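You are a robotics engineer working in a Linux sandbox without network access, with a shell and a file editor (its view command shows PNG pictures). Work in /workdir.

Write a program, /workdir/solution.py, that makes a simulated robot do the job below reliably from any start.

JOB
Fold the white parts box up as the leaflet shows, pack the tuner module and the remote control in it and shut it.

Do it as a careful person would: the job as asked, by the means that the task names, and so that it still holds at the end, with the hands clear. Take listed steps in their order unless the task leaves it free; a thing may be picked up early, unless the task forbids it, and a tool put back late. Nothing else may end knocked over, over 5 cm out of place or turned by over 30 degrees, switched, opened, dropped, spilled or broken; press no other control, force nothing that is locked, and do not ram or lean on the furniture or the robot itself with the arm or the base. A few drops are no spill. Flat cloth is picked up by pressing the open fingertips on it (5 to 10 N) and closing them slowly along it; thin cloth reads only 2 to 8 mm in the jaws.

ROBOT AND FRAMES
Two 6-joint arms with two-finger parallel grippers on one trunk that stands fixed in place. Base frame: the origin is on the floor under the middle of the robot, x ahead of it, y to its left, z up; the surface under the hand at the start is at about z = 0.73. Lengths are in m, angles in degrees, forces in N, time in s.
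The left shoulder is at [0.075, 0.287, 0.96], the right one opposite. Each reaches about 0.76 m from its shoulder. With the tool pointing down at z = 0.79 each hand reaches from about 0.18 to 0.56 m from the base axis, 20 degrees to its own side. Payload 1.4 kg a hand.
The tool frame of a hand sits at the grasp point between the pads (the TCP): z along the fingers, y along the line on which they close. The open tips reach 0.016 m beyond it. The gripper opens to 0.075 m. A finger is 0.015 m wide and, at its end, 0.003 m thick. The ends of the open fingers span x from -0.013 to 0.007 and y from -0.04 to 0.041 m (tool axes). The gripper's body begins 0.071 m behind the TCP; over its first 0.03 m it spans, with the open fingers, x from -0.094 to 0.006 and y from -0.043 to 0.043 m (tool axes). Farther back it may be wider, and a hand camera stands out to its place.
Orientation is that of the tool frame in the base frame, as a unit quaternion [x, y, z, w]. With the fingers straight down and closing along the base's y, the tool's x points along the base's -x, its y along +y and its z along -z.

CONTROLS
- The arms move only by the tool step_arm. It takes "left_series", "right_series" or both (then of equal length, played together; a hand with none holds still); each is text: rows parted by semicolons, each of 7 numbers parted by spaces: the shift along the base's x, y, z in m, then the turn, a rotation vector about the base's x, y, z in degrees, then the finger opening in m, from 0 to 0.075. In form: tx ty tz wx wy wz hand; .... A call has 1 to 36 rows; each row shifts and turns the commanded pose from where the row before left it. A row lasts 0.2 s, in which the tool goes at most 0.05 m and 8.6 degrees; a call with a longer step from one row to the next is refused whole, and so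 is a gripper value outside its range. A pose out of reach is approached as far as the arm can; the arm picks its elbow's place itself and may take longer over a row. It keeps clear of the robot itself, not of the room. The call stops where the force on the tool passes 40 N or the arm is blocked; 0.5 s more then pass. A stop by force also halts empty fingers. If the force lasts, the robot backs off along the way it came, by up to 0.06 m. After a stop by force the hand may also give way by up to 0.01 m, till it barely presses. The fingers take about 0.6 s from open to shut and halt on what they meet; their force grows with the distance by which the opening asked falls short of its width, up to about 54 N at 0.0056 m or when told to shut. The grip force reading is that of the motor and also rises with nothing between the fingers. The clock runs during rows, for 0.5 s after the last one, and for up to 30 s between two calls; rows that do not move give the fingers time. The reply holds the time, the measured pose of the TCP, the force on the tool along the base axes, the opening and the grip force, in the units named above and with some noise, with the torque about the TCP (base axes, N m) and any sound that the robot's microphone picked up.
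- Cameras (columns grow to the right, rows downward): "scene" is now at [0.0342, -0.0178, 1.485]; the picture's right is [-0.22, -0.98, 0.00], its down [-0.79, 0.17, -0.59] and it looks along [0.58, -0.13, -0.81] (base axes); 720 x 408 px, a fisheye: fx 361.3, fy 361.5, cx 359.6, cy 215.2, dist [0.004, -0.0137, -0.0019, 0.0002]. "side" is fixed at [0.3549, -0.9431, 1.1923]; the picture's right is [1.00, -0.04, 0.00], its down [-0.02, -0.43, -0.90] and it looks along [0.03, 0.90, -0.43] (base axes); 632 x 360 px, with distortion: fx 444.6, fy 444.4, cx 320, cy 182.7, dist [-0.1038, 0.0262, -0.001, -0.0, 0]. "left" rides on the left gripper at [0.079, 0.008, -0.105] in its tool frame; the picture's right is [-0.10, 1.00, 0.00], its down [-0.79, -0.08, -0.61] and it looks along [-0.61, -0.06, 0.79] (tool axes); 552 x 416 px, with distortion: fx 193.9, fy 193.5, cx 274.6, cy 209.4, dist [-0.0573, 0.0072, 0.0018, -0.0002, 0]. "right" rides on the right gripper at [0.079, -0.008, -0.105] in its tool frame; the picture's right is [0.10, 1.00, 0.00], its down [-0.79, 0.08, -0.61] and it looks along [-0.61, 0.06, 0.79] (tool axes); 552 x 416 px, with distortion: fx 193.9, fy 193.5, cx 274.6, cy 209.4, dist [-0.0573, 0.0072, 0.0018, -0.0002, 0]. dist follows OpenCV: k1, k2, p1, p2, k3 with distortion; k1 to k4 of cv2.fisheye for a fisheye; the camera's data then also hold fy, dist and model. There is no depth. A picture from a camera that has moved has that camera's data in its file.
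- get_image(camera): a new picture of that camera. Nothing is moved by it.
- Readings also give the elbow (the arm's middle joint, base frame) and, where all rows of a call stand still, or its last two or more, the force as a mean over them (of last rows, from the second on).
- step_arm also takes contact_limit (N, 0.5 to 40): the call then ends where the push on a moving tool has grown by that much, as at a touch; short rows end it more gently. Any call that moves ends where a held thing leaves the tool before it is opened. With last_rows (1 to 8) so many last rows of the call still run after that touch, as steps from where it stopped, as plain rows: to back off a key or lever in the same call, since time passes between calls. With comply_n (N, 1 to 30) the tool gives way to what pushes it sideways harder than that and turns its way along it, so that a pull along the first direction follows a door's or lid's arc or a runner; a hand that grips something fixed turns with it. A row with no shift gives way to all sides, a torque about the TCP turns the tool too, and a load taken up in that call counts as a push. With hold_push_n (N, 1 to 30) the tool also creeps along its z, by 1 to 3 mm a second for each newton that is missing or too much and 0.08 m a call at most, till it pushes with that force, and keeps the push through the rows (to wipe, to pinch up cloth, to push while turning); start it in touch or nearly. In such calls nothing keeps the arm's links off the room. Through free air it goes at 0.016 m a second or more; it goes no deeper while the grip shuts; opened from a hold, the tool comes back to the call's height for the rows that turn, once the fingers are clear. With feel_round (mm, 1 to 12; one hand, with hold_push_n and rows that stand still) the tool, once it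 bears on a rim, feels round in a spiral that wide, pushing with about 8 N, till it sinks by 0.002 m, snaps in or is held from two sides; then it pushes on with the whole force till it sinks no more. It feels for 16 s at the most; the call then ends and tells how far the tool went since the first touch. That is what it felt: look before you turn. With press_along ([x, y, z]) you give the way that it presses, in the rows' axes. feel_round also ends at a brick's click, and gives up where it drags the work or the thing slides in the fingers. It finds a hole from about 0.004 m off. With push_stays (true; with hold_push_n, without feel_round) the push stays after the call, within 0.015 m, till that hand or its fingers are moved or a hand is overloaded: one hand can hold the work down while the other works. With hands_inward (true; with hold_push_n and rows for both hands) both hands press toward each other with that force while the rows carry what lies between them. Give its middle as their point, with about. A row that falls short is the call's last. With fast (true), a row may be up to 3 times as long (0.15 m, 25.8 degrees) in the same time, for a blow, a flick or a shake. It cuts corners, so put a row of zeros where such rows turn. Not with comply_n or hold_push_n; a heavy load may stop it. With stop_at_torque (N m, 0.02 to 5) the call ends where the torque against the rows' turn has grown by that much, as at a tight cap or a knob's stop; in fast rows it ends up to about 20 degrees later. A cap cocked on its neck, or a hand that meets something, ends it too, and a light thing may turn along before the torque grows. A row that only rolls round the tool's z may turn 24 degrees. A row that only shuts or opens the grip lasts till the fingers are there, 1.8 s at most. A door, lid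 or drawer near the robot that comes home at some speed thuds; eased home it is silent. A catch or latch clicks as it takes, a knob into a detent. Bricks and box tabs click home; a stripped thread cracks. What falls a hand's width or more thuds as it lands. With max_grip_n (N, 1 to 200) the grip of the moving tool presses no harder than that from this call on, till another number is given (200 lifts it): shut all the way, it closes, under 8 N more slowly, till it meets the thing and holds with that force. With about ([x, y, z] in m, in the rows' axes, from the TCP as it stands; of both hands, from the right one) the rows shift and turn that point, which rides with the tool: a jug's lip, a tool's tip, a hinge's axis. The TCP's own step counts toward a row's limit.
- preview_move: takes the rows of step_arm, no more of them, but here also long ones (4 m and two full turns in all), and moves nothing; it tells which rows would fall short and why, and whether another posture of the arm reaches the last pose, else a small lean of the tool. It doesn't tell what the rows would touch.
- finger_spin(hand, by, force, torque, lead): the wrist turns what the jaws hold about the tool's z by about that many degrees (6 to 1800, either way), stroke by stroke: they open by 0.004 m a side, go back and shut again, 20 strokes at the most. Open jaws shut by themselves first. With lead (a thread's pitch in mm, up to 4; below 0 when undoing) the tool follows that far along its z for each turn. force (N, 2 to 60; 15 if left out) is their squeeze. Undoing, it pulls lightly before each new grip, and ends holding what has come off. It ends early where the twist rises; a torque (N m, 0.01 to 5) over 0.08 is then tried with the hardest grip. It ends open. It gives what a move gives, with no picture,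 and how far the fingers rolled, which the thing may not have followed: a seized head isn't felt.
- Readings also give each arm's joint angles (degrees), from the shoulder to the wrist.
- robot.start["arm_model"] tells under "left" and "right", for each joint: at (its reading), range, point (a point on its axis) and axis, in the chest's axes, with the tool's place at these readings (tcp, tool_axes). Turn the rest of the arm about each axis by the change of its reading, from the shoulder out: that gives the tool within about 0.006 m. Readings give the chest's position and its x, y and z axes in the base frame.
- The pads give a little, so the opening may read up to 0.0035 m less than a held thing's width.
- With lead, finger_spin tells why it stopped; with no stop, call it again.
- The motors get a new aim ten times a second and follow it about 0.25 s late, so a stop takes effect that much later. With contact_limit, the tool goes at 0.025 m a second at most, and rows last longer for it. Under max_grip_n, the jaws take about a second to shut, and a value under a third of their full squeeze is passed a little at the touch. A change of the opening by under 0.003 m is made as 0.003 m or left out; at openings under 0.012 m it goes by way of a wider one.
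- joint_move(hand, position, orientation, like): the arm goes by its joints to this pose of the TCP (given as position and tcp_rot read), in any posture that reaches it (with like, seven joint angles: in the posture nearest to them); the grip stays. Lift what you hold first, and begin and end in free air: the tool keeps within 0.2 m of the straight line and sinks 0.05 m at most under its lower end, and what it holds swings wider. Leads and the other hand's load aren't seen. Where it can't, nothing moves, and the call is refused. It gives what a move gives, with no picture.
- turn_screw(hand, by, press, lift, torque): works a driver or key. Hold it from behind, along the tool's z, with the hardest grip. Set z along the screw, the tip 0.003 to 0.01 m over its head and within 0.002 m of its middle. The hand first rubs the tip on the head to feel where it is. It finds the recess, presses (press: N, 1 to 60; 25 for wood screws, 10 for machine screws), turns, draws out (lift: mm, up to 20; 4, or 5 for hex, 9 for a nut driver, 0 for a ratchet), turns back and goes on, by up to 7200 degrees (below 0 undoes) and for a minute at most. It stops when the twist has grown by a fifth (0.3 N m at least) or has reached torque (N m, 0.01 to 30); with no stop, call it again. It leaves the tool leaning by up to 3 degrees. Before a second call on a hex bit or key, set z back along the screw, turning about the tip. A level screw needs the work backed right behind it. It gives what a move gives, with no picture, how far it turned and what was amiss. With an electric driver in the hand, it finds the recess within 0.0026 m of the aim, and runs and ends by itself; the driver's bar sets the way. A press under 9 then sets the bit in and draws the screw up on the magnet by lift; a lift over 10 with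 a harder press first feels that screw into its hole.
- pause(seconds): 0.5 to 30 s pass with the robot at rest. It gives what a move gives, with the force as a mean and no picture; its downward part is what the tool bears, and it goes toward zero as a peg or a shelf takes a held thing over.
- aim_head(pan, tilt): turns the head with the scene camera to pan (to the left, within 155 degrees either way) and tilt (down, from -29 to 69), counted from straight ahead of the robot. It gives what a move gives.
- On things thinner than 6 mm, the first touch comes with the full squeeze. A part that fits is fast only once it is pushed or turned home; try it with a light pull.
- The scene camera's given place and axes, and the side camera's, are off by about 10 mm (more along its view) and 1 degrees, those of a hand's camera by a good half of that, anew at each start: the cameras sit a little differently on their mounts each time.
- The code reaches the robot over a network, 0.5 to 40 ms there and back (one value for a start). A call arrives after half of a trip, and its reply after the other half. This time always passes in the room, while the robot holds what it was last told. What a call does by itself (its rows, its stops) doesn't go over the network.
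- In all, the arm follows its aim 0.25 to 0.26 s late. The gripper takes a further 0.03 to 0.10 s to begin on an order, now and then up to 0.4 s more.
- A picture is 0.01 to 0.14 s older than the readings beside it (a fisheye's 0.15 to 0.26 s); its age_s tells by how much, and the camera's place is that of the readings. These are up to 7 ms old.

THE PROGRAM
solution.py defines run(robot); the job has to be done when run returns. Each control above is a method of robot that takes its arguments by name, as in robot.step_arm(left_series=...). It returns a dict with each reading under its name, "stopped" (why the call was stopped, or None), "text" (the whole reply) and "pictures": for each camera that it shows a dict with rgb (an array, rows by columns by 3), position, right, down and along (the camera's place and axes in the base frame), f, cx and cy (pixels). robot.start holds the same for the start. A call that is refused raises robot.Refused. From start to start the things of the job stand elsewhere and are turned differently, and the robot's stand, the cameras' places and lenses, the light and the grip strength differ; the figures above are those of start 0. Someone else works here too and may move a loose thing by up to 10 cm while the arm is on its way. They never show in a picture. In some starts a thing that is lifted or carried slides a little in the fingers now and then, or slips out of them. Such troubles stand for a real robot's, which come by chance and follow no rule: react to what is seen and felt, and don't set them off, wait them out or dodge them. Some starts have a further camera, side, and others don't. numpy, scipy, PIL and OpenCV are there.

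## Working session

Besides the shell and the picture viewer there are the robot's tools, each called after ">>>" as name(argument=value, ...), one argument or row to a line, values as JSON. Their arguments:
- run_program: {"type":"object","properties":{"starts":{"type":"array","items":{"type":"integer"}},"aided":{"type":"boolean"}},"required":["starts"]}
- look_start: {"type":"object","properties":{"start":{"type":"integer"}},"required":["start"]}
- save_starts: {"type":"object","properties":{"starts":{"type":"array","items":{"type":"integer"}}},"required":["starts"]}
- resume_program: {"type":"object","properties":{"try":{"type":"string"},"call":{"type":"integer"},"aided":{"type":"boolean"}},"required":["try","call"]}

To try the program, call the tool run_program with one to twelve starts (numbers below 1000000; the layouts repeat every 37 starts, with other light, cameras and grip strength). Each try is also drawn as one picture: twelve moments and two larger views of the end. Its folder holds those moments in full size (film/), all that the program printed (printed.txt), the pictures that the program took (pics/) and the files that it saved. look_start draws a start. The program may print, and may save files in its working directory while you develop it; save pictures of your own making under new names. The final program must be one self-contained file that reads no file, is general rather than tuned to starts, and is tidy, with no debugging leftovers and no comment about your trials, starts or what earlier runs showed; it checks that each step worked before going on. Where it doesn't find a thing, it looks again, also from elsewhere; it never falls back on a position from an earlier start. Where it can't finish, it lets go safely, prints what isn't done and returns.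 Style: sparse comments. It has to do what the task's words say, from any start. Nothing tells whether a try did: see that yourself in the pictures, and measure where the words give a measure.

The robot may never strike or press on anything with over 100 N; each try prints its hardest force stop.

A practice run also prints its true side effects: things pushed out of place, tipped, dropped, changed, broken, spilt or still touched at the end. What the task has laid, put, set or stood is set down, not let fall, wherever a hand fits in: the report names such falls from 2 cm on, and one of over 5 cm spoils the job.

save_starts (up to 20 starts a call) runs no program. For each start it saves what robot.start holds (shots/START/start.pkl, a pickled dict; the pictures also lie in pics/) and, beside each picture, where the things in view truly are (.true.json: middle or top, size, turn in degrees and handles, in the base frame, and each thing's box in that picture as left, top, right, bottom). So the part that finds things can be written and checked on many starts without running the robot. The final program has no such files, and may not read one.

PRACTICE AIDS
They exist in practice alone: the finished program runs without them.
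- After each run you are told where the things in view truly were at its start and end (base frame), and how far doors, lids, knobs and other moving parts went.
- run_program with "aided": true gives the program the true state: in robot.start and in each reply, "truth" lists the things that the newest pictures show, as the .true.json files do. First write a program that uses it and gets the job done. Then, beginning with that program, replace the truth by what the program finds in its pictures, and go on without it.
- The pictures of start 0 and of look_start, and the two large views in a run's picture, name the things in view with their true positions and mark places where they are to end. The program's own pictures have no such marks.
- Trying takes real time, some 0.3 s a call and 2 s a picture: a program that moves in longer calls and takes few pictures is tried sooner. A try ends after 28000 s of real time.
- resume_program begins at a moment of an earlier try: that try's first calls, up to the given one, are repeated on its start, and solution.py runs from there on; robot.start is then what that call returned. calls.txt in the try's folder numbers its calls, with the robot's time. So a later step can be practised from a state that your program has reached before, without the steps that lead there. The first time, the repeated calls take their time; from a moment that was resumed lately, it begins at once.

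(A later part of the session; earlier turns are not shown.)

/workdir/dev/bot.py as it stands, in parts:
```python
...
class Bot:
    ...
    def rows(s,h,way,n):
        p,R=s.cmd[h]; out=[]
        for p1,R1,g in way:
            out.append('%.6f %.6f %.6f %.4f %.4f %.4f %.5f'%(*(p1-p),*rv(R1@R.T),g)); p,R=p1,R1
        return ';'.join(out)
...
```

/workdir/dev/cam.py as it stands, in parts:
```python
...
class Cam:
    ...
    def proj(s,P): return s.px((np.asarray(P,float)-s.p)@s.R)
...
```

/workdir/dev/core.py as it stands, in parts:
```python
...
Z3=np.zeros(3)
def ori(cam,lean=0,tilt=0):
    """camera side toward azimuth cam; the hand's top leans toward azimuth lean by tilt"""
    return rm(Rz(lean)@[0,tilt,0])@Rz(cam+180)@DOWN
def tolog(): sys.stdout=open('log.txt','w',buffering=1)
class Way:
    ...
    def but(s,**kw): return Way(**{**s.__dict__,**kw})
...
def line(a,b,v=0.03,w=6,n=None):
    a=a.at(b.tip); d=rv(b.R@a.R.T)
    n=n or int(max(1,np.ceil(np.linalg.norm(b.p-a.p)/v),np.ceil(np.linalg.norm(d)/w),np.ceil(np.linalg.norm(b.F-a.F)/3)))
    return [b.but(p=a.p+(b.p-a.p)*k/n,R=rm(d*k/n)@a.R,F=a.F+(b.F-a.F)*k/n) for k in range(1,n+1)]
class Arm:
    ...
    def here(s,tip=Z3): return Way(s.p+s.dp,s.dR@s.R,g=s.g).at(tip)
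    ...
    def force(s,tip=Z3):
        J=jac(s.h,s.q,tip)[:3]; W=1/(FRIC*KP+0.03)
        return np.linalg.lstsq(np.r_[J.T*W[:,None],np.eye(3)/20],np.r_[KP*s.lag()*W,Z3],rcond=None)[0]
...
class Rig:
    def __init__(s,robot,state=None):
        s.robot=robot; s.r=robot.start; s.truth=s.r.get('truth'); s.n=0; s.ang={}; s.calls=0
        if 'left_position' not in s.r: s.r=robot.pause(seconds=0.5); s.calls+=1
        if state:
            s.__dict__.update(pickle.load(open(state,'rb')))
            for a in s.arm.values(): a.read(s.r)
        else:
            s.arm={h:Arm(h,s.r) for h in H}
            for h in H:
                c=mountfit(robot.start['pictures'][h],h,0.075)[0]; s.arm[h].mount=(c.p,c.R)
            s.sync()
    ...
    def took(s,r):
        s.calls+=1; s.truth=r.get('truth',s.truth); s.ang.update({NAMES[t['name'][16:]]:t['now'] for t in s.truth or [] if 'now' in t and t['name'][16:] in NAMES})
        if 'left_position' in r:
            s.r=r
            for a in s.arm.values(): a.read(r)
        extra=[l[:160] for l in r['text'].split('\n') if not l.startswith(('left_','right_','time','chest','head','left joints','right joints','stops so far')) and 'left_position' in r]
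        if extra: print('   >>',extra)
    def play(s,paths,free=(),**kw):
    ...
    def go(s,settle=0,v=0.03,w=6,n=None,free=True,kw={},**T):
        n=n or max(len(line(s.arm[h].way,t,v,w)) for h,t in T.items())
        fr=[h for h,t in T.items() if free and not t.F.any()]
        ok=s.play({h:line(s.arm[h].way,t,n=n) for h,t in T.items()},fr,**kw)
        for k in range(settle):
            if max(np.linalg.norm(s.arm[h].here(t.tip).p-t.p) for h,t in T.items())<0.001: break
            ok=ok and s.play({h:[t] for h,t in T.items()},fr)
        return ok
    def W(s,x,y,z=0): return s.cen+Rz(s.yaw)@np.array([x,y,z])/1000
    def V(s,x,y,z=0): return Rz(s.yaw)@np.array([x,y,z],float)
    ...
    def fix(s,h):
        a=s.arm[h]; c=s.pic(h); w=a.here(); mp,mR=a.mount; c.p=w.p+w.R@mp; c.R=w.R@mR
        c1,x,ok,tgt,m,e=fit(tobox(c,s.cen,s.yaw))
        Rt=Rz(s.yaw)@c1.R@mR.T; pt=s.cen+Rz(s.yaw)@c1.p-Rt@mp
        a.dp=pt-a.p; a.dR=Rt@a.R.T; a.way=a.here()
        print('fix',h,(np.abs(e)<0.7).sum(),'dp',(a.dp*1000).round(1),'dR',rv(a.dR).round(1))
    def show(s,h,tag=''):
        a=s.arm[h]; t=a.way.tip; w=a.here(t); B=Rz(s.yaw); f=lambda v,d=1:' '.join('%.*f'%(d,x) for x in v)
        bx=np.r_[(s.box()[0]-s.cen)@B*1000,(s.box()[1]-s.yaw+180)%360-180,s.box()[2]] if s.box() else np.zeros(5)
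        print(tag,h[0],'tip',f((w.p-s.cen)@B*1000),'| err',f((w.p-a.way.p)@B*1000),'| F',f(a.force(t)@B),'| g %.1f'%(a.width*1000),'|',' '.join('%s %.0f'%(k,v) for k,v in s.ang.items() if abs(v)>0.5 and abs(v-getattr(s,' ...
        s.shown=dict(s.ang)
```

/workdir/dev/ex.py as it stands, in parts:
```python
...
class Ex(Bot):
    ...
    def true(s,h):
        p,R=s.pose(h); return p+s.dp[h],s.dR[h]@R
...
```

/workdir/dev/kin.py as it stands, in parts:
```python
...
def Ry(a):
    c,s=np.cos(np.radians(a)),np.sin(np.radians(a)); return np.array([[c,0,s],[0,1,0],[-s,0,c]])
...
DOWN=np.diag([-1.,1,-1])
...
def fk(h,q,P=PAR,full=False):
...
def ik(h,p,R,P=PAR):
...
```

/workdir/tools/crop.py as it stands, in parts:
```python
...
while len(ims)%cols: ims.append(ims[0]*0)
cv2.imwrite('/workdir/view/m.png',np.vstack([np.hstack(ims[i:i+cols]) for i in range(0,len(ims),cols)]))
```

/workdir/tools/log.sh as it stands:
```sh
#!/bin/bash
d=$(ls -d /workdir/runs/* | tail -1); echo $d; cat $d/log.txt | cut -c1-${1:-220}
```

>>> resume_program(
  try="014_start2",
  call=11,
  aided=true,
)

```text
start 2: the program ran to its end; ended at 62 s after 48 calls; force stops 0; side effects: parts box is still touched; picture: runs/016_start2/film.png
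truly, at the start (base frame, m): white parts box middle [0.371, 0.095, 0.731], turned 134.0 degrees; tuner module middle [0.49, 0.369, 0.738], turned 153.0 degrees; white parts box inside top [0.37, 0.093, 0.733], turned 134.0 degrees; remote control middle [0.379, -0.312, 0.738], turned 47.0 degrees; white parts box left lid wing middle [0.307, -0.126, 0.731], turned to 0.0 degrees (shut 90.0, open 0.0); white parts box left back ear middle [0.388, -0.064, 0.731], turned to 0.0 degrees (shut 90.0, open 0.0); white parts box lid middle [0.23, -0.042, 0.731], turned to -0.0 degrees (shut 90.0, open 0.0); white parts box back wall middle [0.299, 0.024, 0.731], turned to -0.0 degrees (shut 90.0, open 0.0); white parts box lid flap middle [0.165, -0.105, 0.731], turned to 0.0 degrees (shut 90.0, open 0.0); white parts box left side middle [0.459, 0.004, 0.731], turned to -0.0 degrees (shut 90.0, open 0.0); white parts box right lid wing middle [0.149, 0.038, 0.731], turned to 0.0 degrees (shut 90.0, open 0.0); white parts box right back ear middle [0.214, 0.117, 0.731], turned to 0.0 degrees (shut 90.0, open 0.0); white parts box left front ear middle [0.529, 0.072, 0.731], turned to -0.0 degrees (shut 90.0, open 0.0); white parts box right front ear middle [0.354, 0.253, 0.731], turned to -0.0 degrees (shut 90.0, open 0.0); white parts box right side middle [0.284, 0.185, 0.731], turned to 0.0 degrees (shut 90.0, open 0.0); white parts box front wall middle [0.444, 0.165, 0.731], turned to -0.0 degrees (shut 90.0, open 0.0)
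truly, at the end (base frame, m): white parts box middle [0.371, 0.095, 0.731], turned 134.0 degrees; tuner module middle [0.49, 0.369, 0.738], turned 153.0 degrees; white parts box inside top [0.37, 0.093, 0.733], turned 134.0 degrees; remote control middle [0.379, -0.312, 0.738], turned 47.0 degrees; white parts box left side middle [0.458, 0.005, 0.739], turned to 14.6 degrees (shut 90.0, open 0.0); white parts box right side middle [0.284, 0.185, 0.732], turned to 0.1 degrees (shut 90.0, open 0.0); white parts box left back ear middle [0.388, -0.063, 0.739], turned to 0.0 degrees (shut 90.0, open 0.0); white parts box left front ear middle [0.528, 0.073, 0.739], turned to -0.0 degrees (shut 90.0, open 0.0); white parts box back wall middle [0.299, 0.024, 0.731], turned to 0.1 degrees (shut 90.0, open 0.0); white parts box front wall middle [0.443, 0.165, 0.732], turned to -0.0 degrees (shut 90.0, open 0.0); white parts box right back ear middle [0.214, 0.117, 0.732], turned to 0.1 degrees (shut 90.0, open 0.0); white parts box right front ear middle [0.354, 0.253, 0.732], turned to -0.0 degrees (shut 90.0, open 0.0); white parts box wall top middle [0.467, 0.187, 0.732], turned to -0.0 degrees (shut 90.0, open 0.0); white parts box inner wall middle [0.49, 0.209, 0.732], turned to -0.0 degrees (shut 90.0, open 0.0); white parts box lid middle [0.23, -0.042, 0.732], turned to -0.0 degrees (shut 90.0, open 0.0); white parts box left lid wing middle [0.307, -0.126, 0.732], turned to -0.0 degrees (shut 90.0, open 0.0)
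truly, parts that move: white parts box left lid wing turns from 90 (shut) to 0 (open) degrees: 0 at the start, 0 to 0 on the way, -0 at the end; white parts box left back ear turns from 90 (shut) to 0 (open) degrees: 0 at the start, 0 to 0 on the way, 0 at the end; white parts box lid turns from 90 (shut) to 0 (open) degrees: -0 at the start, -0 to -0 on the way, -0 at the end; white parts box back wall turns from 90 (shut) to 0 (open) degrees: -0 at the start, -0 to 0.1 on the way, 0.1 at the end; white parts box lid flap turns from 90 (shut) to 0 (open) degrees: 0 at the start, 0 to 0 on the way, 0 at the end; white parts box left side turns from 90 (shut) to 0 (open) degrees: -0 at the start, -0 to 35.2 on the way, 14.6 at the end; white parts box right lid wing turns from 90 (shut) to 0 (open) degrees: 0 at the start, 0 to 0 on the way, 0 at the end; white parts box right back ear turns from 90 (shut) to 0 (open) degrees: 0 at the start, 0 to 0.1 on the way, 0.1 at the end
```

```bash
cd /workdir; tools/log.sh
```

```text
/workdir/runs/016_start2
6 10 1
fix right 124 dp [-1.9  7.1 -0.2] dR [ 0.  -2.9 -0.3]
 r tip -150.0 -0.9 -0.3 | err 5.0 -0.9 1.7 | F 5.5 -0.4 -4.2 | g 75.0 |  | box 
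 r tip -150.1 -1.9 7.6 | err 4.1 -1.9 -2.5 | F 5.1 1.2 5.4 | g 75.0 | sideL 7 | box 
    r tip -149.9 -1.9 7.5 | err 4.2 -1.9 -2.5 | F 5.0 1.3 5.5 | g 75.0 |  | box 
    r tip -149.9 -1.9 7.7 | err 4.2 -1.9 -2.4 | F 5.0 1.1 5.1 | g 75.0 |  | box 
    r tip -149.8 -2.0 7.8 | err 4.3 -2.0 -2.3 | F 5.0 1.1 5.0 | g 75.0 |  | box 
 r tip -170.5 0.2 28.7 | err -0.5 0.2 -1.3 | F 0.0 0.5 2.8 | g 74.4 |  | box 
6 14 1
 r tip -149.9 1.5 -0.4 | err 5.1 1.5 1.6 | F 5.2 -0.7 -4.4 | g 75.0 |  | box 
 r tip -149.3 0.4 11.5 | err 4.0 0.4 -2.5 | F 5.2 0.2 4.7 | g 75.0 | sideL 10 | box 
    r tip -117.5 -0.3 11.7 | err 35.8 -0.3 -2.3 | F 0.6 0.4 4.4 | g 74.4 |  | box 
 r tip -171.2 -2.0 32.6 | err -1.2 -2.0 2.6 | F 0.0 0.2 -0.4 | g 74.4 |  | box 
3 14 1
 r tip -156.4 -1.1 -0.4 | err -1.4 -1.1 1.6 | F 3.3 -0.5 -4.1 | g 74.7 |  | box 
 r tip -143.5 -1.2 10.8 | err 9.8 -1.2 -3.3 | F 1.6 1.0 4.6 | g 74.4 |  | box 
    r tip -137.5 -1.6 13.6 | err 15.8 -1.6 -0.4 | F 0.8 0.9 3.8 | g 74.4 |  | box 
 r tip -170.6 0.5 26.8 | err -0.6 0.5 -3.2 | F 0.1 0.5 3.0 | g 74.4 |  | box 
10 18 1
 r tip -147.8 1.5 -0.4 | err 7.2 1.5 1.6 | F 9.1 -0.8 -4.3 | g 75.0 |  | box 
 r tip -145.4 0.4 19.1 | err 6.7 0.4 1.2 | F 8.4 -0.4 3.9 | g 75.0 | sideL 19 | box 
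    r tip -145.4 0.4 19.2 | err 6.8 0.4 1.3 | F 8.4 -0.4 3.8 | g 75.0 |  | box 
    r tip -88.8 -2.1 23.6 | err 63.3 -2.1 5.6 | F 0.2 0.3 3.2 | g 74.4 | sideL 4 | box 
 r tip -171.2 1.7 29.6 | err -1.2 1.7 -0.4 | F 0.0 -0.0 -0.2 | g 74.4 |  | box 
6 30 2
 r tip -149.5 1.7 -0.4 | err 5.5 1.7 1.6 | F 5.5 -0.8 -4.6 | g 75.0 |  | box 
 r tip -140.6 0.3 30.7 | err 6.6 0.3 1.7 | F 4.3 0.2 5.7 | g 75.0 | sideL 35 | box 
    r tip -140.6 0.3 30.8 | err 6.7 0.3 1.8 | F 4.3 0.2 5.7 | g 75.0 |  | box 
    r tip -140.5 0.3 30.9 | err 6.8 0.3 1.9 | F 4.3 0.2 5.6 | g 75.0 |  | box 
    r tip -140.3 0.3 31.1 | err 6.9 0.3 2.1 | F 4.2 0.1 5.6 | g 75.0 |  | box 
 r tip -171.8 0.0 29.7 | err -1.8 0.0 -0.3 | F 0.1 0.0 -0.5 | g 74.4 | sideL 15 | box 
```

```bash
cd /workdir; cat > solution.py <<'E'
import sys; sys.path.insert(0,'/workdir/dev')
from core import *
def run(robot):
    tolog(); b=Rig(robot,'/workdir/runs/014_start2/s1.pkl'); y=b.yaw; W,V=b.W,b.V
    a=b.arm['right']; b.go(right=a.way.but(F=Z3,p=W(-165,0,5)));  b.go(right=a.way.but(p=W(-170,0,40)))
    R=lambda out,pitch:rm(V(0,-out,0))@ori(y+90,y+90,pitch)
    sy=np.sign((R(0,0).T@V(-1,0,0))[1]); t=[0.006,sy*0.0375,0.015]; g=0.075; F=7
    P=Way(W(-163,0,30),R(8,20),t,g=g); b.go(right=P); b.fix('right')
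    b.go(right=P.but(p=W(-162,0,8)),settle=1,v=0.012)
    b.go(right=P.but(p=W(-159,0,-2)),v=0.003,free=False)
    b.go(right=P.but(p=W(-155,0,-2),F=V(F,0,-3)),n=5); b.show('right')
    def arc(an,r,f):
        u=np.radians(an); return P.but(p=W(-97-r*np.cos(u)-1.5*np.sin(u),0,r*np.sin(u)),F=V(f*np.cos(u),0,f*np.sin(u)))
    b.play({'right':[arc(15,58,F),arc(30,58,F),arc(45,57,5),arc(55,54,2),arc(62,48,0)]}); b.show('right')
    for an,dwell in((70,0),(90,0),(110,0),(110,10),(120,0),(130,0),(140,0),(150,0)):
        b.go(right=arc(an,45,0).but(F=V(0.01,0,0)),v=0.01); b.show('right',an)
        if dwell: b.took(robot.pause(seconds=dwell)); b.show('right','dwell')
        b.go(right=arc(max(an-55,25),45,0).but(p=arc(an-55,45,0).p+V(-.02*(an<100),0,0)),v=0.01); b.show('right','   back')
        if an==130: b.took(robot.pause(seconds=20)); b.show('right','wait')
E
```

```text
(no output)
```

>>> resume_program(
  try="014_start2",
  call=11,
  aided=true,
)

```text
start 2: the program ran to its end; ended at 78 s after 27 calls; force stops 0; side effects: parts box is still touched; picture: runs/017_start2/film.png
truly, at the start (base frame, m): white parts box middle [0.371, 0.095, 0.731], turned 134.0 degrees; tuner module middle [0.49, 0.369, 0.738], turned 153.0 degrees; white parts box inside top [0.37, 0.093, 0.733], turned 134.0 degrees; remote control middle [0.379, -0.312, 0.738], turned 47.0 degrees; white parts box left lid wing middle [0.307, -0.126, 0.731], turned to 0.0 degrees (shut 90.0, open 0.0); white parts box left back ear middle [0.388, -0.064, 0.731], turned to 0.0 degrees (shut 90.0, open 0.0); white parts box lid middle [0.23, -0.042, 0.731], turned to -0.0 degrees (shut 90.0, open 0.0); white parts box back wall middle [0.299, 0.024, 0.731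], turned to -0.0 degrees (shut 90.0, open 0.0); white parts box lid flap middle [0.165, -0.105, 0.731], turned to 0.0 degrees (shut 90.0, open 0.0); white parts box left side middle [0.459, 0.004, 0.731], turned to -0.0 degrees (shut 90.0, open 0.0); white parts box right lid wing middle [0.149, 0.038, 0.731], turned to 0.0 degrees (shut 90.0, open 0.0); white parts box right back ear middle [0.214, 0.117, 0.731], turned to 0.0 degrees (shut 90.0, open 0.0); white parts box left front ear middle [0.529, 0.072, 0.731], turned to -0.0 degrees (shut 90.0, open 0.0); white parts box right front ear middle [0.354, 0.253, 0.731], turned to -0.0 degrees (shut 90.0, open 0.0); white parts box right side middle [0.284, 0.185, 0.731], turned to 0.0 degrees (shut 90.0, open 0.0); white parts box front wall middle [0.444, 0.165, 0.731], turned to -0.0 degrees (shut 90.0, open 0.0)
truly, at the end (base frame, m): white parts box middle [0.371, 0.095, 0.731], turned 134.0 degrees; tuner module middle [0.49, 0.369, 0.738], turned 153.0 degrees; white parts box inside top [0.37, 0.093, 0.733], turned 134.0 degrees; remote control middle [0.379, -0.312, 0.738], turned 47.0 degrees; white parts box right side middle [0.284, 0.185, 0.732], turned to 0.1 degrees (shut 90.0, open 0.0); white parts box left side middle [0.459, 0.004, 0.732], turned to 0.0 degrees (shut 90.0, open 0.0); white parts box back wall middle [0.299, 0.024, 0.731], turned to 0.0 degrees (shut 90.0, open 0.0); white parts box front wall middle [0.443, 0.165, 0.732], turned to -0.0 degrees (shut 90.0, open 0.0); white parts box right back ear middle [0.214, 0.117, 0.732], turned to 0.1 degrees (shut 90.0, open 0.0); white parts box right front ear middle [0.354, 0.253, 0.732], turned to -0.0 degrees (shut 90.0, open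 0.0); white parts box left front ear middle [0.529, 0.072, 0.732], turned to -0.0 degrees (shut 90.0, open 0.0); white parts box left back ear middle [0.388, -0.064, 0.732], turned to 0.0 degrees (shut 90.0, open 0.0); white parts box wall top middle [0.467, 0.187, 0.732], turned to -0.0 degrees (shut 90.0, open 0.0); white parts box inner wall middle [0.49, 0.209, 0.732], turned to -0.0 degrees (shut 90.0, open 0.0); white parts box lid middle [0.23, -0.042, 0.732], turned to -0.0 degrees (shut 90.0, open 0.0); white parts box right lid wing middle [0.149, 0.037, 0.731], turned to 0.0 degrees (shut 90.0, open 0.0)
truly, parts that move: white parts box left lid wing turns from 90 (shut) to 0 (open) degrees: 0 at the start, 0 to 0 on the way, -0 at the end; white parts box left back ear turns from 90 (shut) to 0 (open) degrees: 0 at the start, 0 to 0 on the way, 0 at the end; white parts box lid turns from 90 (shut) to 0 (open) degrees: -0 at the start, -0 to -0 on the way, -0 at the end; white parts box back wall turns from 90 (shut) to 0 (open) degrees: -0 at the start, -0 to 0.1 on the way, 0 at the end; white parts box lid flap turns from 90 (shut) to 0 (open) degrees: 0 at the start, 0 to 0 on the way, 0 at the end; white parts box left side turns from 90 (shut) to 0 (open) degrees: -0 at the start, -0 to -0 on the way, 0 at the end; white parts box right lid wing turns from 90 (shut) to 0 (open) degrees: 0 at the start, 0 to 0 on the way, 0 at the end; white parts box right back ear turns from 90 (shut) to 0 (open) degrees: 0 at the start, 0 to 0.1 on the way, 0.1 at the end
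```

```bash
cd /workdir; tools/log.sh
```

```text
/workdir/runs/017_start2
fix right 124 dp [-1.9  7.1 -0.2] dR [ 0.  -2.9 -0.3]
 r tip -149.5 -1.0 -0.1 | err 5.5 -1.0 1.9 | F 6.4 -0.4 -4.3 | g 75.0 |  | box 
 r tip -120.8 -2.2 44.3 | err 0.0 -2.2 2.0 | F 0.0 -0.2 -0.3 | g 74.4 |  | box 
70 r tip -113.7 -0.3 42.7 | err 0.1 -0.3 0.4 | F 0.0 -0.1 0.3 | g 74.4 |  | box 
   back r tip -161.6 0.3 13.6 | err -0.8 0.3 1.9 | F -0.1 -0.5 -1.2 | g 74.4 |  | box 
90 r tip -97.0 1.6 41.8 | err 1.5 1.6 -3.2 | F -0.0 0.7 2.2 | g 74.4 |  | box 
   back r tip -154.9 1.5 27.0 | err -0.2 1.5 1.2 | F -0.0 0.1 -0.4 | g 74.4 |  | box 
110 r tip -99.4 0.1 39.7 | err -16.4 0.1 -2.6 | F 2.3 -0.1 1.1 | g 74.1 |  | box 
   back r tip -123.5 -1.4 36.9 | err 0.5 -1.4 0.0 | F -0.1 0.1 -0.5 | g 74.4 |  | box 
110 r tip -99.3 1.5 39.2 | err -16.3 1.5 -3.1 | F 2.3 -0.3 1.2 | g 74.1 |  | box 
dwell r tip -99.7 1.5 39.7 | err -16.7 1.5 -2.6 | F 2.4 -0.4 0.9 | g 74.1 |  | box 
   back r tip -123.4 0.4 36.7 | err 0.6 0.4 -0.2 | F -0.0 0.3 0.1 | g 74.4 |  | box 
120 r tip -99.6 0.2 41.3 | err -23.8 0.2 2.3 | F 3.1 -0.9 -0.6 | g 74.1 |  | box 
   back r tip -118.0 -1.2 40.6 | err -0.6 -1.2 -0.2 | F -0.0 0.1 -0.5 | g 74.4 |  | box 
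130 r tip -99.3 1.0 39.5 | err -30.1 1.0 5.1 | F 3.8 -1.0 -0.9 | g 73.8 |  | box 
   back r tip -110.0 -0.9 42.9 | err 0.1 -0.9 -0.6 | F -0.0 0.3 0.5 | g 74.4 |  | box 
wait r tip -110.5 -2.0 43.6 | err -0.4 -2.0 0.2 | F -0.0 0.1 -0.2 | g 74.4 |  | box 
140 r tip -97.8 -1.2 41.2 | err -34.3 -1.2 12.2 | F 3.7 -2.6 -6.7 | g 73.8 |  | box 
   back r tip -100.8 -0.2 44.6 | err 1.6 -0.2 -0.2 | F -0.1 0.3 2.1 | g 74.4 |  | box 
150 r tip -97.7 -2.9 41.4 | err -39.0 -2.9 18.9 | F 4.2 -2.9 -7.8 | g 73.5 |  | box 
   back r tip -98.4 -2.6 44.5 | err -3.9 -2.6 -0.3 | F 0.2 0.5 2.4 | g 74.4 |  | box 
```

```bash
cd /workdir; cat > solution.py <<'E'
import sys; sys.path.insert(0,'/workdir/dev')
from core import *
def run(robot):
    tolog(); b=Rig(robot,'/workdir/runs/014_start2/s1.pkl'); y=b.yaw; W,V=b.W,b.V
    a=b.arm['right']; l=b.arm['left']; b.go(right=a.way.but(F=Z3,p=W(-165,0,5)));  b.go(right=a.way.but(p=W(-170,0,40)))
    b.go(left=l.way.but(F=Z3),free=False); b.go(left=l.way.but(p=W(75,0,12))); b.go(left=l.way.but(p=W(75,0,1)),v=0.003,free=False); L=l.way.but(F=V(0,0,-20)); b.go(left=L)
    R=lambda out,pitch:rm(V(0,-out,0))@ori(y+90,y+90,pitch)
    sy=np.sign((R(0,0).T@V(-1,0,0))[1]); t=[0.006,sy*0.0375,0.015]; g=0.075
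    def arc(an,r,f):
        u=np.radians(an); return P.but(p=W(-97-r*np.cos(u)-1.5*np.sin(u),0,r*np.sin(u)),F=V(f*np.cos(u),0,f*np.sin(u)))
    P=Way(W(-163,0,30),R(6,20),t,g=g); b.go(right=P); b.fix('right')
    for F,sink,an in ((6,3,10),(6,14,10),(6,14,13),(4,14,10),(13,14,28)):
        print(F,sink,an)
        b.go(right=P.but(p=W(-162,0,8)),settle=1,v=0.012)
        b.go(right=P.but(p=W(-159,0,-2)),v=0.003,free=False)
        b.go(right=P.but(p=W(-155,0,-2),F=V(F,0,-1)),left=L.but(F=V(-F/2,0,-20)),n=5)
        b.go(right=P.but(p=W(-155,0,-2),F=V(F,0,-sink)),n=3); b.show('right')
        b.play({'right':[arc(0,58,F),arc(an/2,58,F),arc(an,58,F)]}); b.show('right')
        if an<20:
            for k in range(5):
                if a.force(t)@V(1,0,0)<F/4: break
                b.go(right=arc(an,58,F*(1-.13*k))); b.show('right','   ')
        b.go(right=a.here(t).but(p=W(-168,0,a.here(t).p[2]*1000-728)),left=L,n=3); b.show('right')
    P=Way(W(-165,0,25),R(18,20),[0.006,0,0.015],g=0.0); b.go(right=P,n=4); b.go(right=P.but(p=W(-163,0,4)),settle=1); b.show('right')
    b.play({'right':[arc(3,62,0),arc(8,56,0),arc(20,50,0),arc(35,48,0)]}); b.show('right')
    for an,dwell in((50,0),(70,0),(90,0),(110,0),(110,10),(120,0),(130,0),(140,0)):
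        u=np.radians(an); push=arc(an,45,0); push.F=V(np.sin(u),0,np.cos(u))*3
        b.go(right=push,v=0.01); b.show('right',an)
        if dwell: b.took(robot.pause(seconds=dwell)); b.show('right','dwell')
        if an>80: b.go(right=arc(an-55,45,0),v=0.01); b.show('right','   back')
        if an==130: b.took(robot.pause(seconds=20)); b.show('right','wait')
E
```

```text
(no output)
```

>>> resume_program(
  try="014_start2",
  call=11,
  aided=true,
)

```text
start 2: the program ran to its end; ended at 125 s after 74 calls; force stops 0; side effects: parts box is still touched; parts box left side is still touched; picture: runs/018_start2/film.png
truly, at the start (base frame, m): white parts box middle [0.371, 0.095, 0.731], turned 134.0 degrees; tuner module middle [0.49, 0.369, 0.738], turned 153.0 degrees; white parts box inside top [0.37, 0.093, 0.733], turned 134.0 degrees; remote control middle [0.379, -0.312, 0.738], turned 47.0 degrees; white parts box left lid wing middle [0.307, -0.126, 0.731], turned to 0.0 degrees (shut 90.0, open 0.0); white parts box left back ear middle [0.388, -0.064, 0.731], turned to 0.0 degrees (shut 90.0, open 0.0); white parts box lid middle [0.23, -0.042, 0.731], turned to -0.0 degrees (shut 90.0, open 0.0); white parts box back wall middle [0.299, 0.024, 0.731], turned to -0.0 degrees (shut 90.0, open 0.0); white parts box lid flap middle [0.165, -0.105, 0.731], turned to 0.0 degrees (shut 90.0, open 0.0); white parts box left side middle [0.459, 0.004, 0.731], turned to -0.0 degrees (shut 90.0, open 0.0); white parts box right lid wing middle [0.149, 0.038, 0.731], turned to 0.0 degrees (shut 90.0, open 0.0); white parts box right back ear middle [0.214, 0.117, 0.731], turned to 0.0 degrees (shut 90.0, open 0.0);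 white parts box left front ear middle [0.529, 0.072, 0.731], turned to -0.0 degrees (shut 90.0, open 0.0); white parts box right front ear middle [0.354, 0.253, 0.731], turned to -0.0 degrees (shut 90.0, open 0.0); white parts box right side middle [0.284, 0.185, 0.731], turned to 0.0 degrees (shut 90.0, open 0.0); white parts box front wall middle [0.444, 0.165, 0.731], turned to -0.0 degrees (shut 90.0, open 0.0)
truly, at the end (base frame, m): white parts box middle [0.372, 0.095, 0.731], turned 134.0 degrees; tuner module middle [0.49, 0.369, 0.738], turned 153.0 degrees; white parts box inside top [0.37, 0.093, 0.733], turned 134.0 degrees; remote control middle [0.379, -0.312, 0.738], turned 47.0 degrees; white parts box left side middle [0.441, 0.023, 0.761], turned to 83.9 degrees (shut 90.0, open 0.0); white parts box right side middle [0.284, 0.185, 0.732], turned to 0.1 degrees (shut 90.0, open 0.0); white parts box left back ear middle [0.371, -0.045, 0.76], turned to -0.3 degrees (shut 90.0, open 0.0); white parts box left front ear middle [0.511, 0.091, 0.76], turned to -0.3 degrees (shut 90.0, open 0.0); white parts box right back ear middle [0.214, 0.117, 0.732], turned to 0.1 degrees (shut 90.0, open 0.0); white parts box right front ear middle [0.355, 0.253, 0.732], turned to 0.0 degrees (shut 90.0, open 0.0); white parts box back wall middle [0.299, 0.025, 0.731], turned to 0.1 degrees (shut 90.0, open 0.0); white parts box front wall middle [0.444, 0.165, 0.732], turned to 0.0 degrees (shut 90.0, open 0.0); white parts box wall top middle [0.467, 0.187, 0.732], turned to -0.0 degrees (shut 90.0, open 0.0); white parts box inner wall middle [0.49, 0.209, 0.732], turned to -0.0 degrees (shut 90.0, open 0.0); white parts box right lid wing middle [0.149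, 0.038, 0.731], turned to 0.0 degrees (shut 90.0, open 0.0); white parts box left lid wing middle [0.307, -0.126, 0.732], turned to -0.0 degrees (shut 90.0, open 0.0)
truly, parts that move: white parts box left lid wing turns from 90 (shut) to 0 (open) degrees: 0 at the start, 0 to 0 on the way, -0 at the end; white parts box left back ear turns from 90 (shut) to 0 (open) degrees: 0 at the start, -0.3 to 0 on the way, -0.3 at the end; white parts box lid turns from 90 (shut) to 0 (open) degrees: -0 at the start, -0.1 to -0 on the way, -0.1 at the end; white parts box back wall turns from 90 (shut) to 0 (open) degrees: -0 at the start, -0 to 0.1 on the way, 0.1 at the end; white parts box lid flap turns from 90 (shut) to 0 (open) degrees: 0 at the start, 0 to 0 on the way, 0 at the end; white parts box left side turns from 90 (shut) to 0 (open) degrees: -0 at the start, -0 to 134.4 on the way, 83.9 at the end; white parts box right lid wing turns from 90 (shut) to 0 (open) degrees: 0 at the start, 0 to 0 on the way, 0 at the end; white parts box right back ear turns from 90 (shut) to 0 (open) degrees: 0 at the start, 0 to 0.1 on the way, 0.1 at the end
```

```bash
cd /workdir; tools/log.sh
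```

```text
/workdir/runs/018_start2
fix right 129 dp [-2.2  7.7  0.2] dR [ 0.2 -2.9 -0.2]
6 3 10
 r tip -149.8 1.9 -0.8 | err 5.2 1.9 1.2 | F 4.5 -0.9 -6.8 | g 75.0 |  | box 
 r tip -149.5 0.7 5.0 | err 4.9 0.7 -5.1 | F 5.0 0.6 4.6 | g 75.0 | sideL 4 | box 
    r tip -149.6 0.9 7.5 | err 4.8 0.9 -2.6 | F 4.8 0.5 2.6 | g 75.0 | sideL 7 | box 
    r tip -149.8 0.7 8.6 | err 4.6 0.7 -1.5 | F 4.2 0.7 4.2 | g 74.7 | sideL 8 | box 
    r tip -132.3 0.2 10.1 | err 22.1 0.2 0.1 | F 0.8 0.5 3.1 | g 74.4 |  | box 
 r tip -169.5 1.7 12.0 | err -1.5 1.7 -0.2 | F 0.1 0.0 -0.4 | g 74.4 |  | box 
6 14 10
 r tip -150.0 2.3 -2.3 | err 5.0 2.3 -0.3 | F 4.7 -0.7 -17.4 | g 74.7 |  | box 
 r tip -149.6 -0.8 8.9 | err 4.8 -0.8 -1.2 | F 4.9 0.1 2.6 | g 75.0 | sideL 8 | box 
    r tip -149.6 -0.4 7.6 | err 4.7 -0.4 -2.4 | F 4.7 0.3 2.0 | g 75.0 | sideL 7 | box 
    r tip -150.1 -0.4 7.7 | err 4.2 -0.4 -2.4 | F 4.1 0.6 2.5 | g 75.0 |  | box 
    r tip -150.3 -0.4 7.6 | err 4.1 -0.4 -2.4 | F 3.6 0.6 2.2 | g 75.0 |  | box 
    r tip -139.7 -1.3 8.3 | err 14.7 -1.3 -1.8 | F 1.3 0.9 2.0 | g 74.4 |  | box 
 r tip -168.1 -0.8 12.2 | err -0.1 -0.8 2.0 | F -0.1 0.1 -0.6 | g 74.4 |  | box 
6 14 13
 r tip -150.0 2.1 -2.4 | err 5.0 2.1 -0.4 | F 4.7 -0.6 -17.1 | g 75.0 |  | box 
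 r tip -148.8 -0.8 8.8 | err 5.1 -0.8 -4.2 | F 5.0 0.8 4.8 | g 75.0 | sideL 9 | box 
    r tip -139.0 -2.2 11.8 | err 14.9 -2.2 -1.2 | F 3.2 0.7 1.9 | g 74.4 |  | box 
    r tip -120.8 -0.8 11.4 | err 33.0 -0.8 -1.6 | F -0.3 0.2 1.2 | g 74.4 |  | box 
 r tip -167.8 0.4 14.0 | err 0.2 0.4 0.6 | F -0.0 0.1 -0.3 | g 74.4 |  | box 
4 14 10
 r tip -151.2 1.6 -1.7 | err 3.8 1.6 0.3 | F 2.9 -0.3 -15.4 | g 74.7 |  | box 
 r tip -150.2 -1.1 7.1 | err 4.2 -1.1 -3.0 | F 3.3 0.5 3.5 | g 75.0 | sideL 6 | box 
    r tip -150.5 -1.0 7.5 | err 3.9 -1.0 -2.6 | F 2.7 -0.1 0.6 | g 74.7 |  | box 
    r tip -138.7 -2.8 11.6 | err 15.7 -2.8 1.6 | F 0.8 0.2 0.5 | g 74.4 |  | box 
 r tip -169.4 -2.7 17.4 | err -1.4 -2.7 3.8 | F -0.0 -0.0 -1.0 | g 74.4 |  | box 
13 14 28
 r tip -147.0 3.0 -2.7 | err 8.0 3.0 -0.7 | F 11.3 -0.7 -17.6 | g 75.0 |  | box 
 r tip -72.2 -11.8 48.3 | err 76.7 -11.8 21.1 | F 0.1 0.2 2.0 | g 74.4 | sideL 7 | box 
 r tip -169.8 -0.3 50.4 | err -1.8 -0.3 0.1 | F 0.1 0.1 0.0 | g 74.4 |  | box 
 r tip -161.6 2.2 2.6 | err 1.4 2.2 -1.4 | F 0.2 -0.0 -0.4 | g 0.0 |  | box 
 r tip -148.7 0.4 19.0 | err -11.5 0.4 -8.5 | F 1.7 0.7 1.9 | g 0.0 | sideL 21 | box 
50 r tip -141.7 0.1 30.9 | err -14.6 0.1 -3.6 | F 4.8 -0.5 1.3 | g 0.0 | sideL 34 | box 
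70 r tip -128.8 0.5 45.3 | err -15.0 0.5 3.0 | F 5.5 -1.2 -1.6 | g 0.0 | sideL 53 | box 
90 r tip -101.2 -0.2 53.8 | err -2.7 -0.2 8.8 | F 4.0 -1.3 -2.0 | g 0.0 | sideL 85 | box 
   back r tip -138.8 -0.5 27.2 | err -4.1 -0.5 1.3 | F 0.1 0.2 0.5 | g 0.0 | sideL 44 | box 
110 r tip -87.9 -1.4 37.7 | err -4.9 -1.4 -4.6 | F 3.5 0.6 -0.1 | g 0.0 | sideL 103 | box 
   back r tip -125.3 -0.6 35.5 | err -1.2 -0.6 -1.4 | F -0.2 0.4 1.0 | g 0.0 | sideL 61 | box 
110 r tip -84.6 -0.0 39.6 | err -1.6 -0.0 -2.7 | F 3.1 0.2 -0.8 | g 0.0 | sideL 107 | box 
dwell r tip -83.5 0.1 40.0 | err -0.5 0.1 -2.3 | F 3.0 0.1 -0.8 | g 0.0 | sideL 109 | box 
   back r tip -123.0 -1.5 37.4 | err 1.0 -1.5 0.6 | F -0.3 0.3 0.8 | g 0.0 | sideL 64 | box 
120 r tip -79.7 1.7 32.8 | err -3.9 1.7 -6.2 | F 3.2 0.2 -1.1 | g 0.0 | sideL 118 | box 
   back r tip -117.2 1.5 39.4 | err 0.2 1.5 -1.4 | F -0.3 0.6 1.4 | g 0.0 | sideL 70 | box 
130 r tip -76.1 1.8 29.1 | err -6.8 1.8 -5.3 | F 3.4 0.0 -1.4 | g 0.0 | sideL 128 | box 
   back r tip -110.4 0.8 42.5 | err -0.3 0.8 -0.9 | F -0.2 0.2 0.6 | g 0.0 | sideL 78 | box 
wait r tip -111.2 0.0 42.9 | err -1.1 0.0 -0.5 | F -0.0 0.1 0.2 | g 0.0 | sideL 76 | box 
140 r tip -72.6 0.1 26.8 | err -9.1 0.1 -2.1 | F 3.5 -0.5 -2.8 | g 0.0 | sideL 134 | box 
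   back r tip -104.3 -0.5 44.5 | err -1.9 -0.5 -0.3 | F -0.1 0.1 0.5 | g 0.0 | sideL 84 | box 
```

```bash
cd /workdir; cat > /tmp/a.py <<'E'
import sys; sys.path[:0]=['/workdir/dev','/workdir/tools']
from core import *
import json,glob
out=[]
for st in map(int,sys.argv[1:]):
    d=pickle.load(open(f'shots/{st}/start.pkl','rb')); t={}
    for f in glob.glob(f'shots/{st}/pics/*.true.json'):
        for x in json.load(open(f))['things']: t[x['name']]=x
    b=t['white parts box']; res=0.005
    x,y=np.meshgrid(np.arange(0.9,0.05,-res),np.arange(0.7,-0.7,-res),indexing='ij'); P=np.stack([x,y,x*0+0.73],-1)
    best=None
    for k in('scene','side'):
        c=Cam(d['pictures'][k]); uv=c.proj(P).astype(np.float32); im=cv2.remap(c.rgb[...,::-1],uv[...,0],uv[...,1],cv2.INTER_LINEAR).astype(float)
        sc=(im[...,2]-im[...,0])/(im[...,2]+im[...,0]+30)
        best=im if best is None else np.where(((sc>0.25)&(s0<0.2)|(best.mean(2)<70)&(im.mean(2)>90))[...,None],im,best); s0=sc
    im=best.astype(np.uint8).copy()
    for v in(0.2,0.4,0.6): cv2.line(im,(0,int((0.9-v)/res)),(300,int((0.9-v)/res)),(255,0,0),1)
    cv2.line(im,(140,0),(140,200),(255,0,0),1); cv2.putText(im,str(st),(3,14),0,0.5,(0,0,255),2); out.append(im)
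while len(out)%5: out.append(out[0]*0)
cv2.imwrite('view/m.png',np.vstack([np.hstack(out[i:i+5]) for i in range(0,len(out),5)]))
E
python /tmp/a.py $(seq 0 36)
```

```text
(no output)
```

View /workdir/view/m.png

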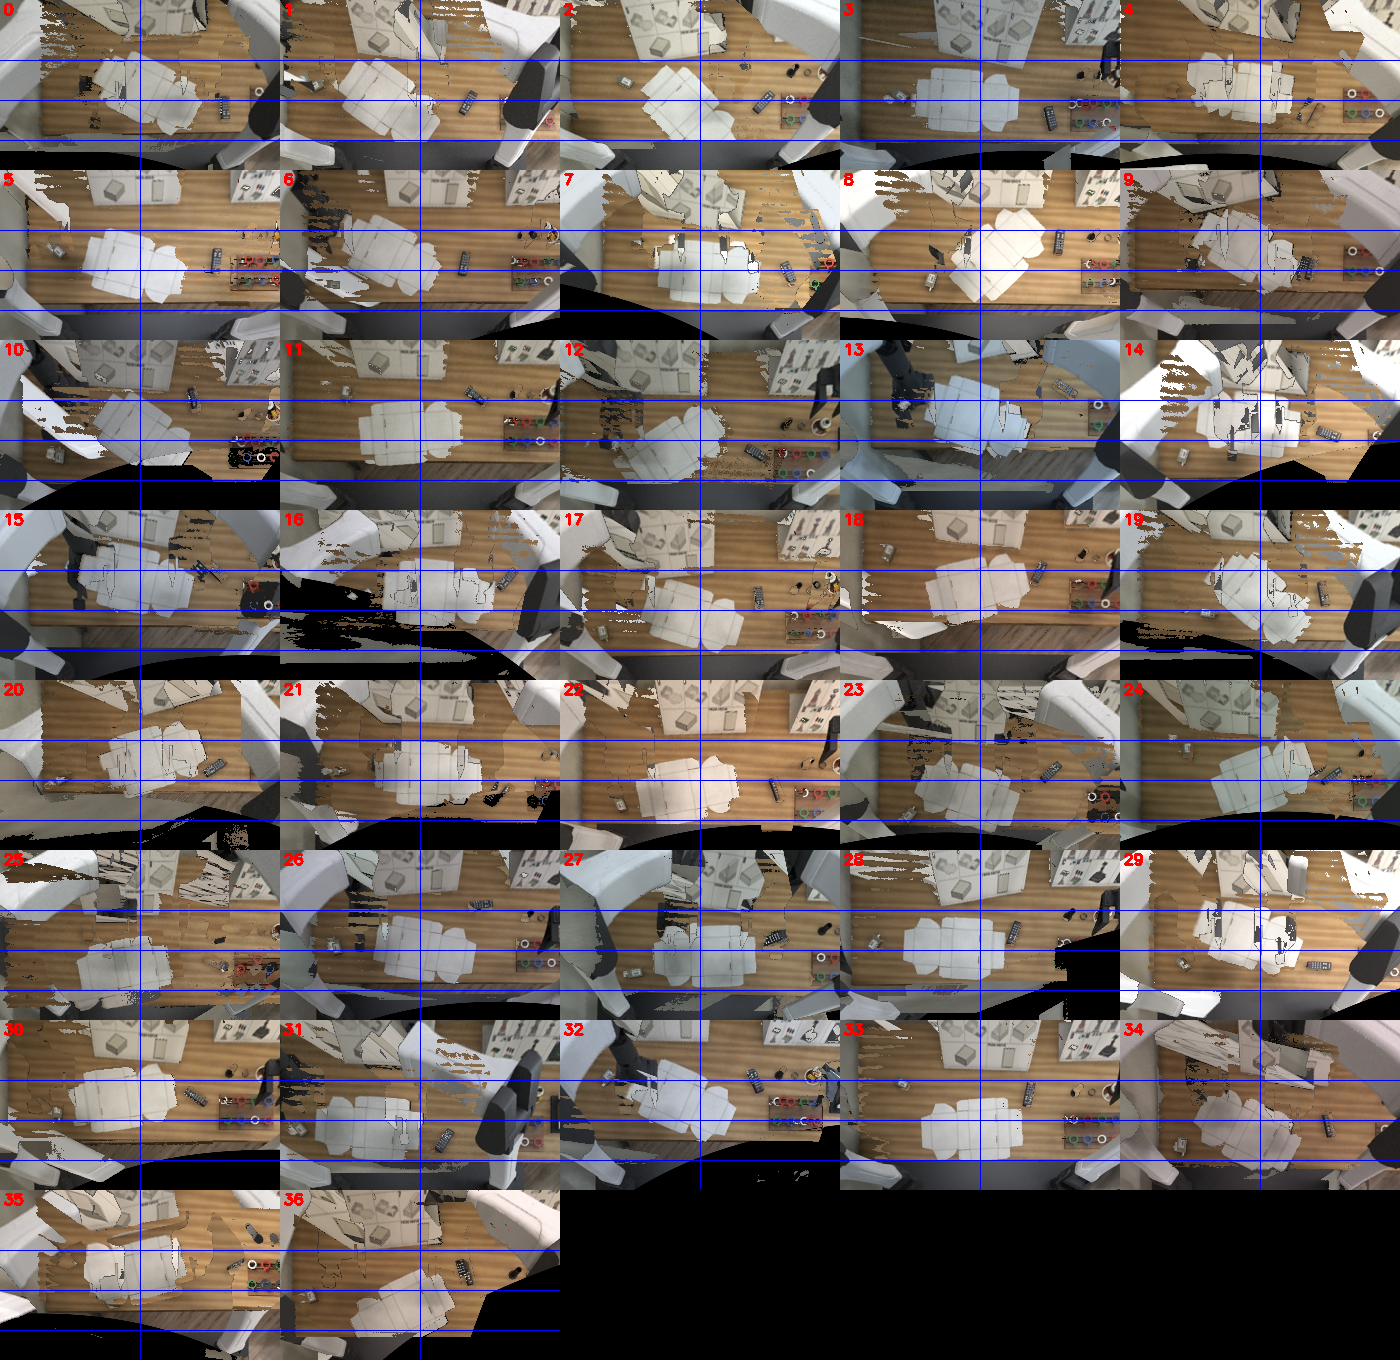

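```bash
cd /workdir; cat >> dev/kin.py <<'E'
def _hand():
    S=[]
    for z,r,xs in((11,4,(2,-2)),(3,5,(1,-7)),(-8,7,(0,-10,-17)),(-22,9,(-2,-16,-29)),(-40,11,(-4,-24,-44)),(-58,13,(-7,-30,-55,-78))):
        S+=[(x,s*r*0.8,z,r,s) for x in xs for s in(1,-1)]
    S+=[(x,y,-76,14,0) for x in(-8,-44,-80) for y in(-32,0,32)]
    S+=[(-44,0,z,35,0) for z in(-105,-135,-165)]+[(-86,0,-98,17,0)]
    S+=[(x,0,-122,10,0) for x in(5,25,45,65)]+[(88,0,-119,24,0)]
    return np.array(S,float)*[.001,.001,.001,.001,1]
HAND=_hand()
def hand_spheres(p,R,g):
    P=HAND[:,:3]+np.outer(HAND[:,4],[0,g/2,0]); return np.c_[p+P@R.T,HAND[:,3]]
def spheres(h,q,g):
    p,R,(sh,el,wr,cr),R5=fk(h,q,full=True); u=np.linspace(0,1,7)[:,None]
    Rf=R5@Ry(-q[3]); e2=el+Rf@[-0.06,0,0.03]
    A=np.r_[sh+(el-sh)*u[2:],e2+(wr-e2)*u,cr+np.outer([0.04,0.068],-R5[:,0]*np.sign(R5[2,2])*-1*-1)]
    return np.r_[hand_spheres(p,R,g),np.c_[A,np.r_[[0.038]*5,[0.036]*6,0.045,0.033,0.033]]]
def gap(A,B): return (np.linalg.norm(A[:,None,:3]-B[None,:,:3],axis=2)-A[:,3:]-B[:,3]).min()
E
python - <<'E'
import sys; sys.path[:0]=['/workdir/dev']
from core import *
q=ik('right',[0.4,-0.3,0.8],DOWN); p,R,pts,R5=fk('right',q,full=True); print(q,pts,R5,spheres('right',q,0.075)[-3:])
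E
cat > solution.py <<'E'
import sys; sys.path.insert(0,'/workdir/dev')
from core import *
def run(robot):
    tolog(); b=Rig(robot); 
    b.go(left=Way([0.35,0.3,0.95],DOWN),right=Way([0.35,-0.3,0.95],DOWN))
    def prev(T):
        kw={}
        for h,ws in T.items():
            p,R=b.arm[h].cmd; rows=[]
            for w in ws: rows.append('%f %f %f %f %f %f %f'%(*(w.p-p),*rv(w.R@R.T),w.g)); p,R=w.p,w.R
            kw[h+'_series']=';'.join(rows)
        r=robot.preview_move(**kw); print(r.keys(),r['text'])
    prev({'right':[Way([0.35,-0.1,0.76],DOWN,g=0.075),Way([0.15,-0.1,0.76],DOWN,g=0.075)]})
    prev({'right':[Way([0.35,-0.2,0.76],DOWN,g=0.075),Way([0.35,0.1,0.76],DOWN,g=0.075)],'left':[Way([0.35,0.1,0.76],DOWN,g=0.075)]*2})
    prev({'right':[Way([0.35,-0.2,0.76],DOWN,g=0.075),Way([0.35,-0.1,0.76],DOWN,g=0.075)],'left':[Way([0.35,0.1,0.76],DOWN,g=0.075)]*2})
E
```

```text
[  0.      35.0556 101.3617  43.5827  90.       0.    ] [array([ 0.08, -0.3 ,  0.96]), array([ 0.2316, -0.3   ,  1.1761]), array([ 0.444, -0.3  ,  1.04 ]), array([ 0.444, -0.3  ,  0.966])] [[-1.  0. -0.]
 [ 0.  1.  0.]
 [ 0.  0. -1.]] [[ 0.444 -0.3    1.04   0.045]
 [ 0.404 -0.3    0.966  0.033]
 [ 0.376 -0.3    0.966  0.033]]
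```

>>> run_program(
  starts=[15],
  aided=true,
)

```text
start 15: the program ran to its end; ended at 2 s after 4 calls; force stops 0; side effects: none; picture: runs/019_start15/film.png
truly, at the start (base frame, m): white parts box middle [0.521, 0.059, 0.731], turned 168.0 degrees; tuner module middle [0.584, 0.329, 0.738], turned 64.0 degrees; white parts box inside top [0.521, 0.057, 0.733], turned 168.0 degrees; remote control middle [0.553, -0.365, 0.738], turned 137.0 degrees; white parts box right lid wing middle [0.369, -0.113, 0.731], turned to 0.0 degrees (shut 90.0, open 0.0); white parts box lid middle [0.481, -0.133, 0.731], turned to -0.0 degrees (shut 90.0, open 0.0); white parts box lid flap middle [0.462, -0.222, 0.731], turned to -0.0 degrees (shut 90.0, open 0.0); white parts box right back ear middle [0.378, -0.011, 0.731], turned to 0.0 degrees (shut 90.0, open 0.0); white parts box back wall middle [0.501, -0.04, 0.731], turned to -0.0 degrees (shut 90.0, open 0.0); white parts box right side middle [0.398, 0.085, 0.731], turned to -0.0 degrees (shut 90.0, open 0.0); white parts box right front ear middle [0.419, 0.18, 0.731], turned to -0.0 degrees (shut 90.0, open 0.0); white parts box left lid wing middle [0.592, -0.159, 0.731], turned to 0.0 degrees (shut 90.0, open 0.0); white parts box left back ear middle [0.624, -0.062, 0.731], turned to 0.0 degrees (shut 90.0, open 0.0); white parts box front wall middle [0.542, 0.158, 0.731], turned to -0.0 degrees (shut 90.0, open 0.0); white parts box wall top middle [0.549, 0.189, 0.731], turned to -0.0 degrees (shut 90.0, open 0.0); white parts box inner wall middle [0.555, 0.221, 0.731], turned to -0.0 degrees (shut 90.0, open 0.0)
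truly, at the end (base frame, m): white parts box middle [0.521, 0.059, 0.731], turned 168.0 degrees; tuner module middle [0.584, 0.329, 0.738], turned 64.0 degrees; white parts box inside top [0.521, 0.057, 0.733], turned 168.0 degrees; remote control middle [0.553, -0.365, 0.738], turned 137.0 degrees; white parts box right front ear middle [0.419, 0.18, 0.731], turned to -0.0 degrees (shut 90.0, open 0.0); white parts box lid flap middle [0.462, -0.222, 0.731], turned to -0.0 degrees (shut 90.0, open 0.0); white parts box right lid wing middle [0.369, -0.113, 0.731], turned to 0.0 degrees (shut 90.0, open 0.0); white parts box lid middle [0.481, -0.133, 0.731], turned to -0.0 degrees (shut 90.0, open 0.0); white parts box right side middle [0.398, 0.085, 0.731], turned to -0.0 degrees (shut 90.0, open 0.0); white parts box inner wall middle [0.555, 0.221, 0.731], turned to -0.0 degrees (shut 90.0, open 0.0); green magnet ring middle [0.388, -0.536, 0.745], turned -78.0 degrees; white parts box wall top middle [0.549, 0.189, 0.731], turned to -0.0 degrees (shut 90.0, open 0.0); white parts box front wall middle [0.542, 0.158, 0.731], turned to -0.0 degrees (shut 90.0, open 0.0); spacer ring middle [0.488, -0.535, 0.745], turned -90.0 degrees; white parts box left lid wing middle [0.592, -0.159, 0.731], turned to 0.0 degrees (shut 90.0, open 0.0); blue magnet ring middle [0.388, -0.602, 0.745], turned -78.0 degrees
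truly, parts that move: white parts box right lid wing turns from 90 (shut) to 0 (open) degrees: 0 at the start, 0 to 0 on the way, 0 at the end; white parts box lid turns from 90 (shut) to 0 (open) degrees: -0 at the start, -0 to -0 on the way, -0 at the end; white parts box lid flap turns from 90 (shut) to 0 (open) degrees: -0 at the start, -0 to -0 on the way, -0 at the end; white parts box right back ear turns from 90 (shut) to 0 (open) degrees: 0 at the start, 0 to 0 on the way, 0 at the end; white parts box back wall turns from 90 (shut) to 0 (open) degrees: -0 at the start, -0 to -0 on the way, -0 at the end; white parts box right side turns from 90 (shut) to 0 (open) degrees: -0 at the start, -0 to -0 on the way, -0 at the end; white parts box right front ear turns from 90 (shut) to 0 (open) degrees: -0 at the start, -0 to -0 on the way, -0 at the end; white parts box left lid wing turns from 90 (shut) to 0 (open) degrees: 0 at the start, 0 to 0 on the way, 0 at the end
```

```bash
cd /workdir; tools/log.sh 900
```

```text
/workdir/runs/019_start15
dict_keys(['stopped', 'text', 'right hand would fall short', 'truth', 'pictures']) right hand would fall short: row 2 (row 2: the arm would meet the robot's body; short by 0.022 m and 0.0 degrees; no clear posture reaches the last pose from here)
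dict_keys(['stopped', 'text', 'right hand would fall short', 'truth', 'pictures']) right hand would fall short: row 2 (row 2: the arm would meet the other arm; short by 0.147 m and 0.0 degrees; another posture of the arm reaches the last pose)
dict_keys(['stopped', 'text', 'every row is in reach', 'truth', 'pictures']) every row is in reach
```

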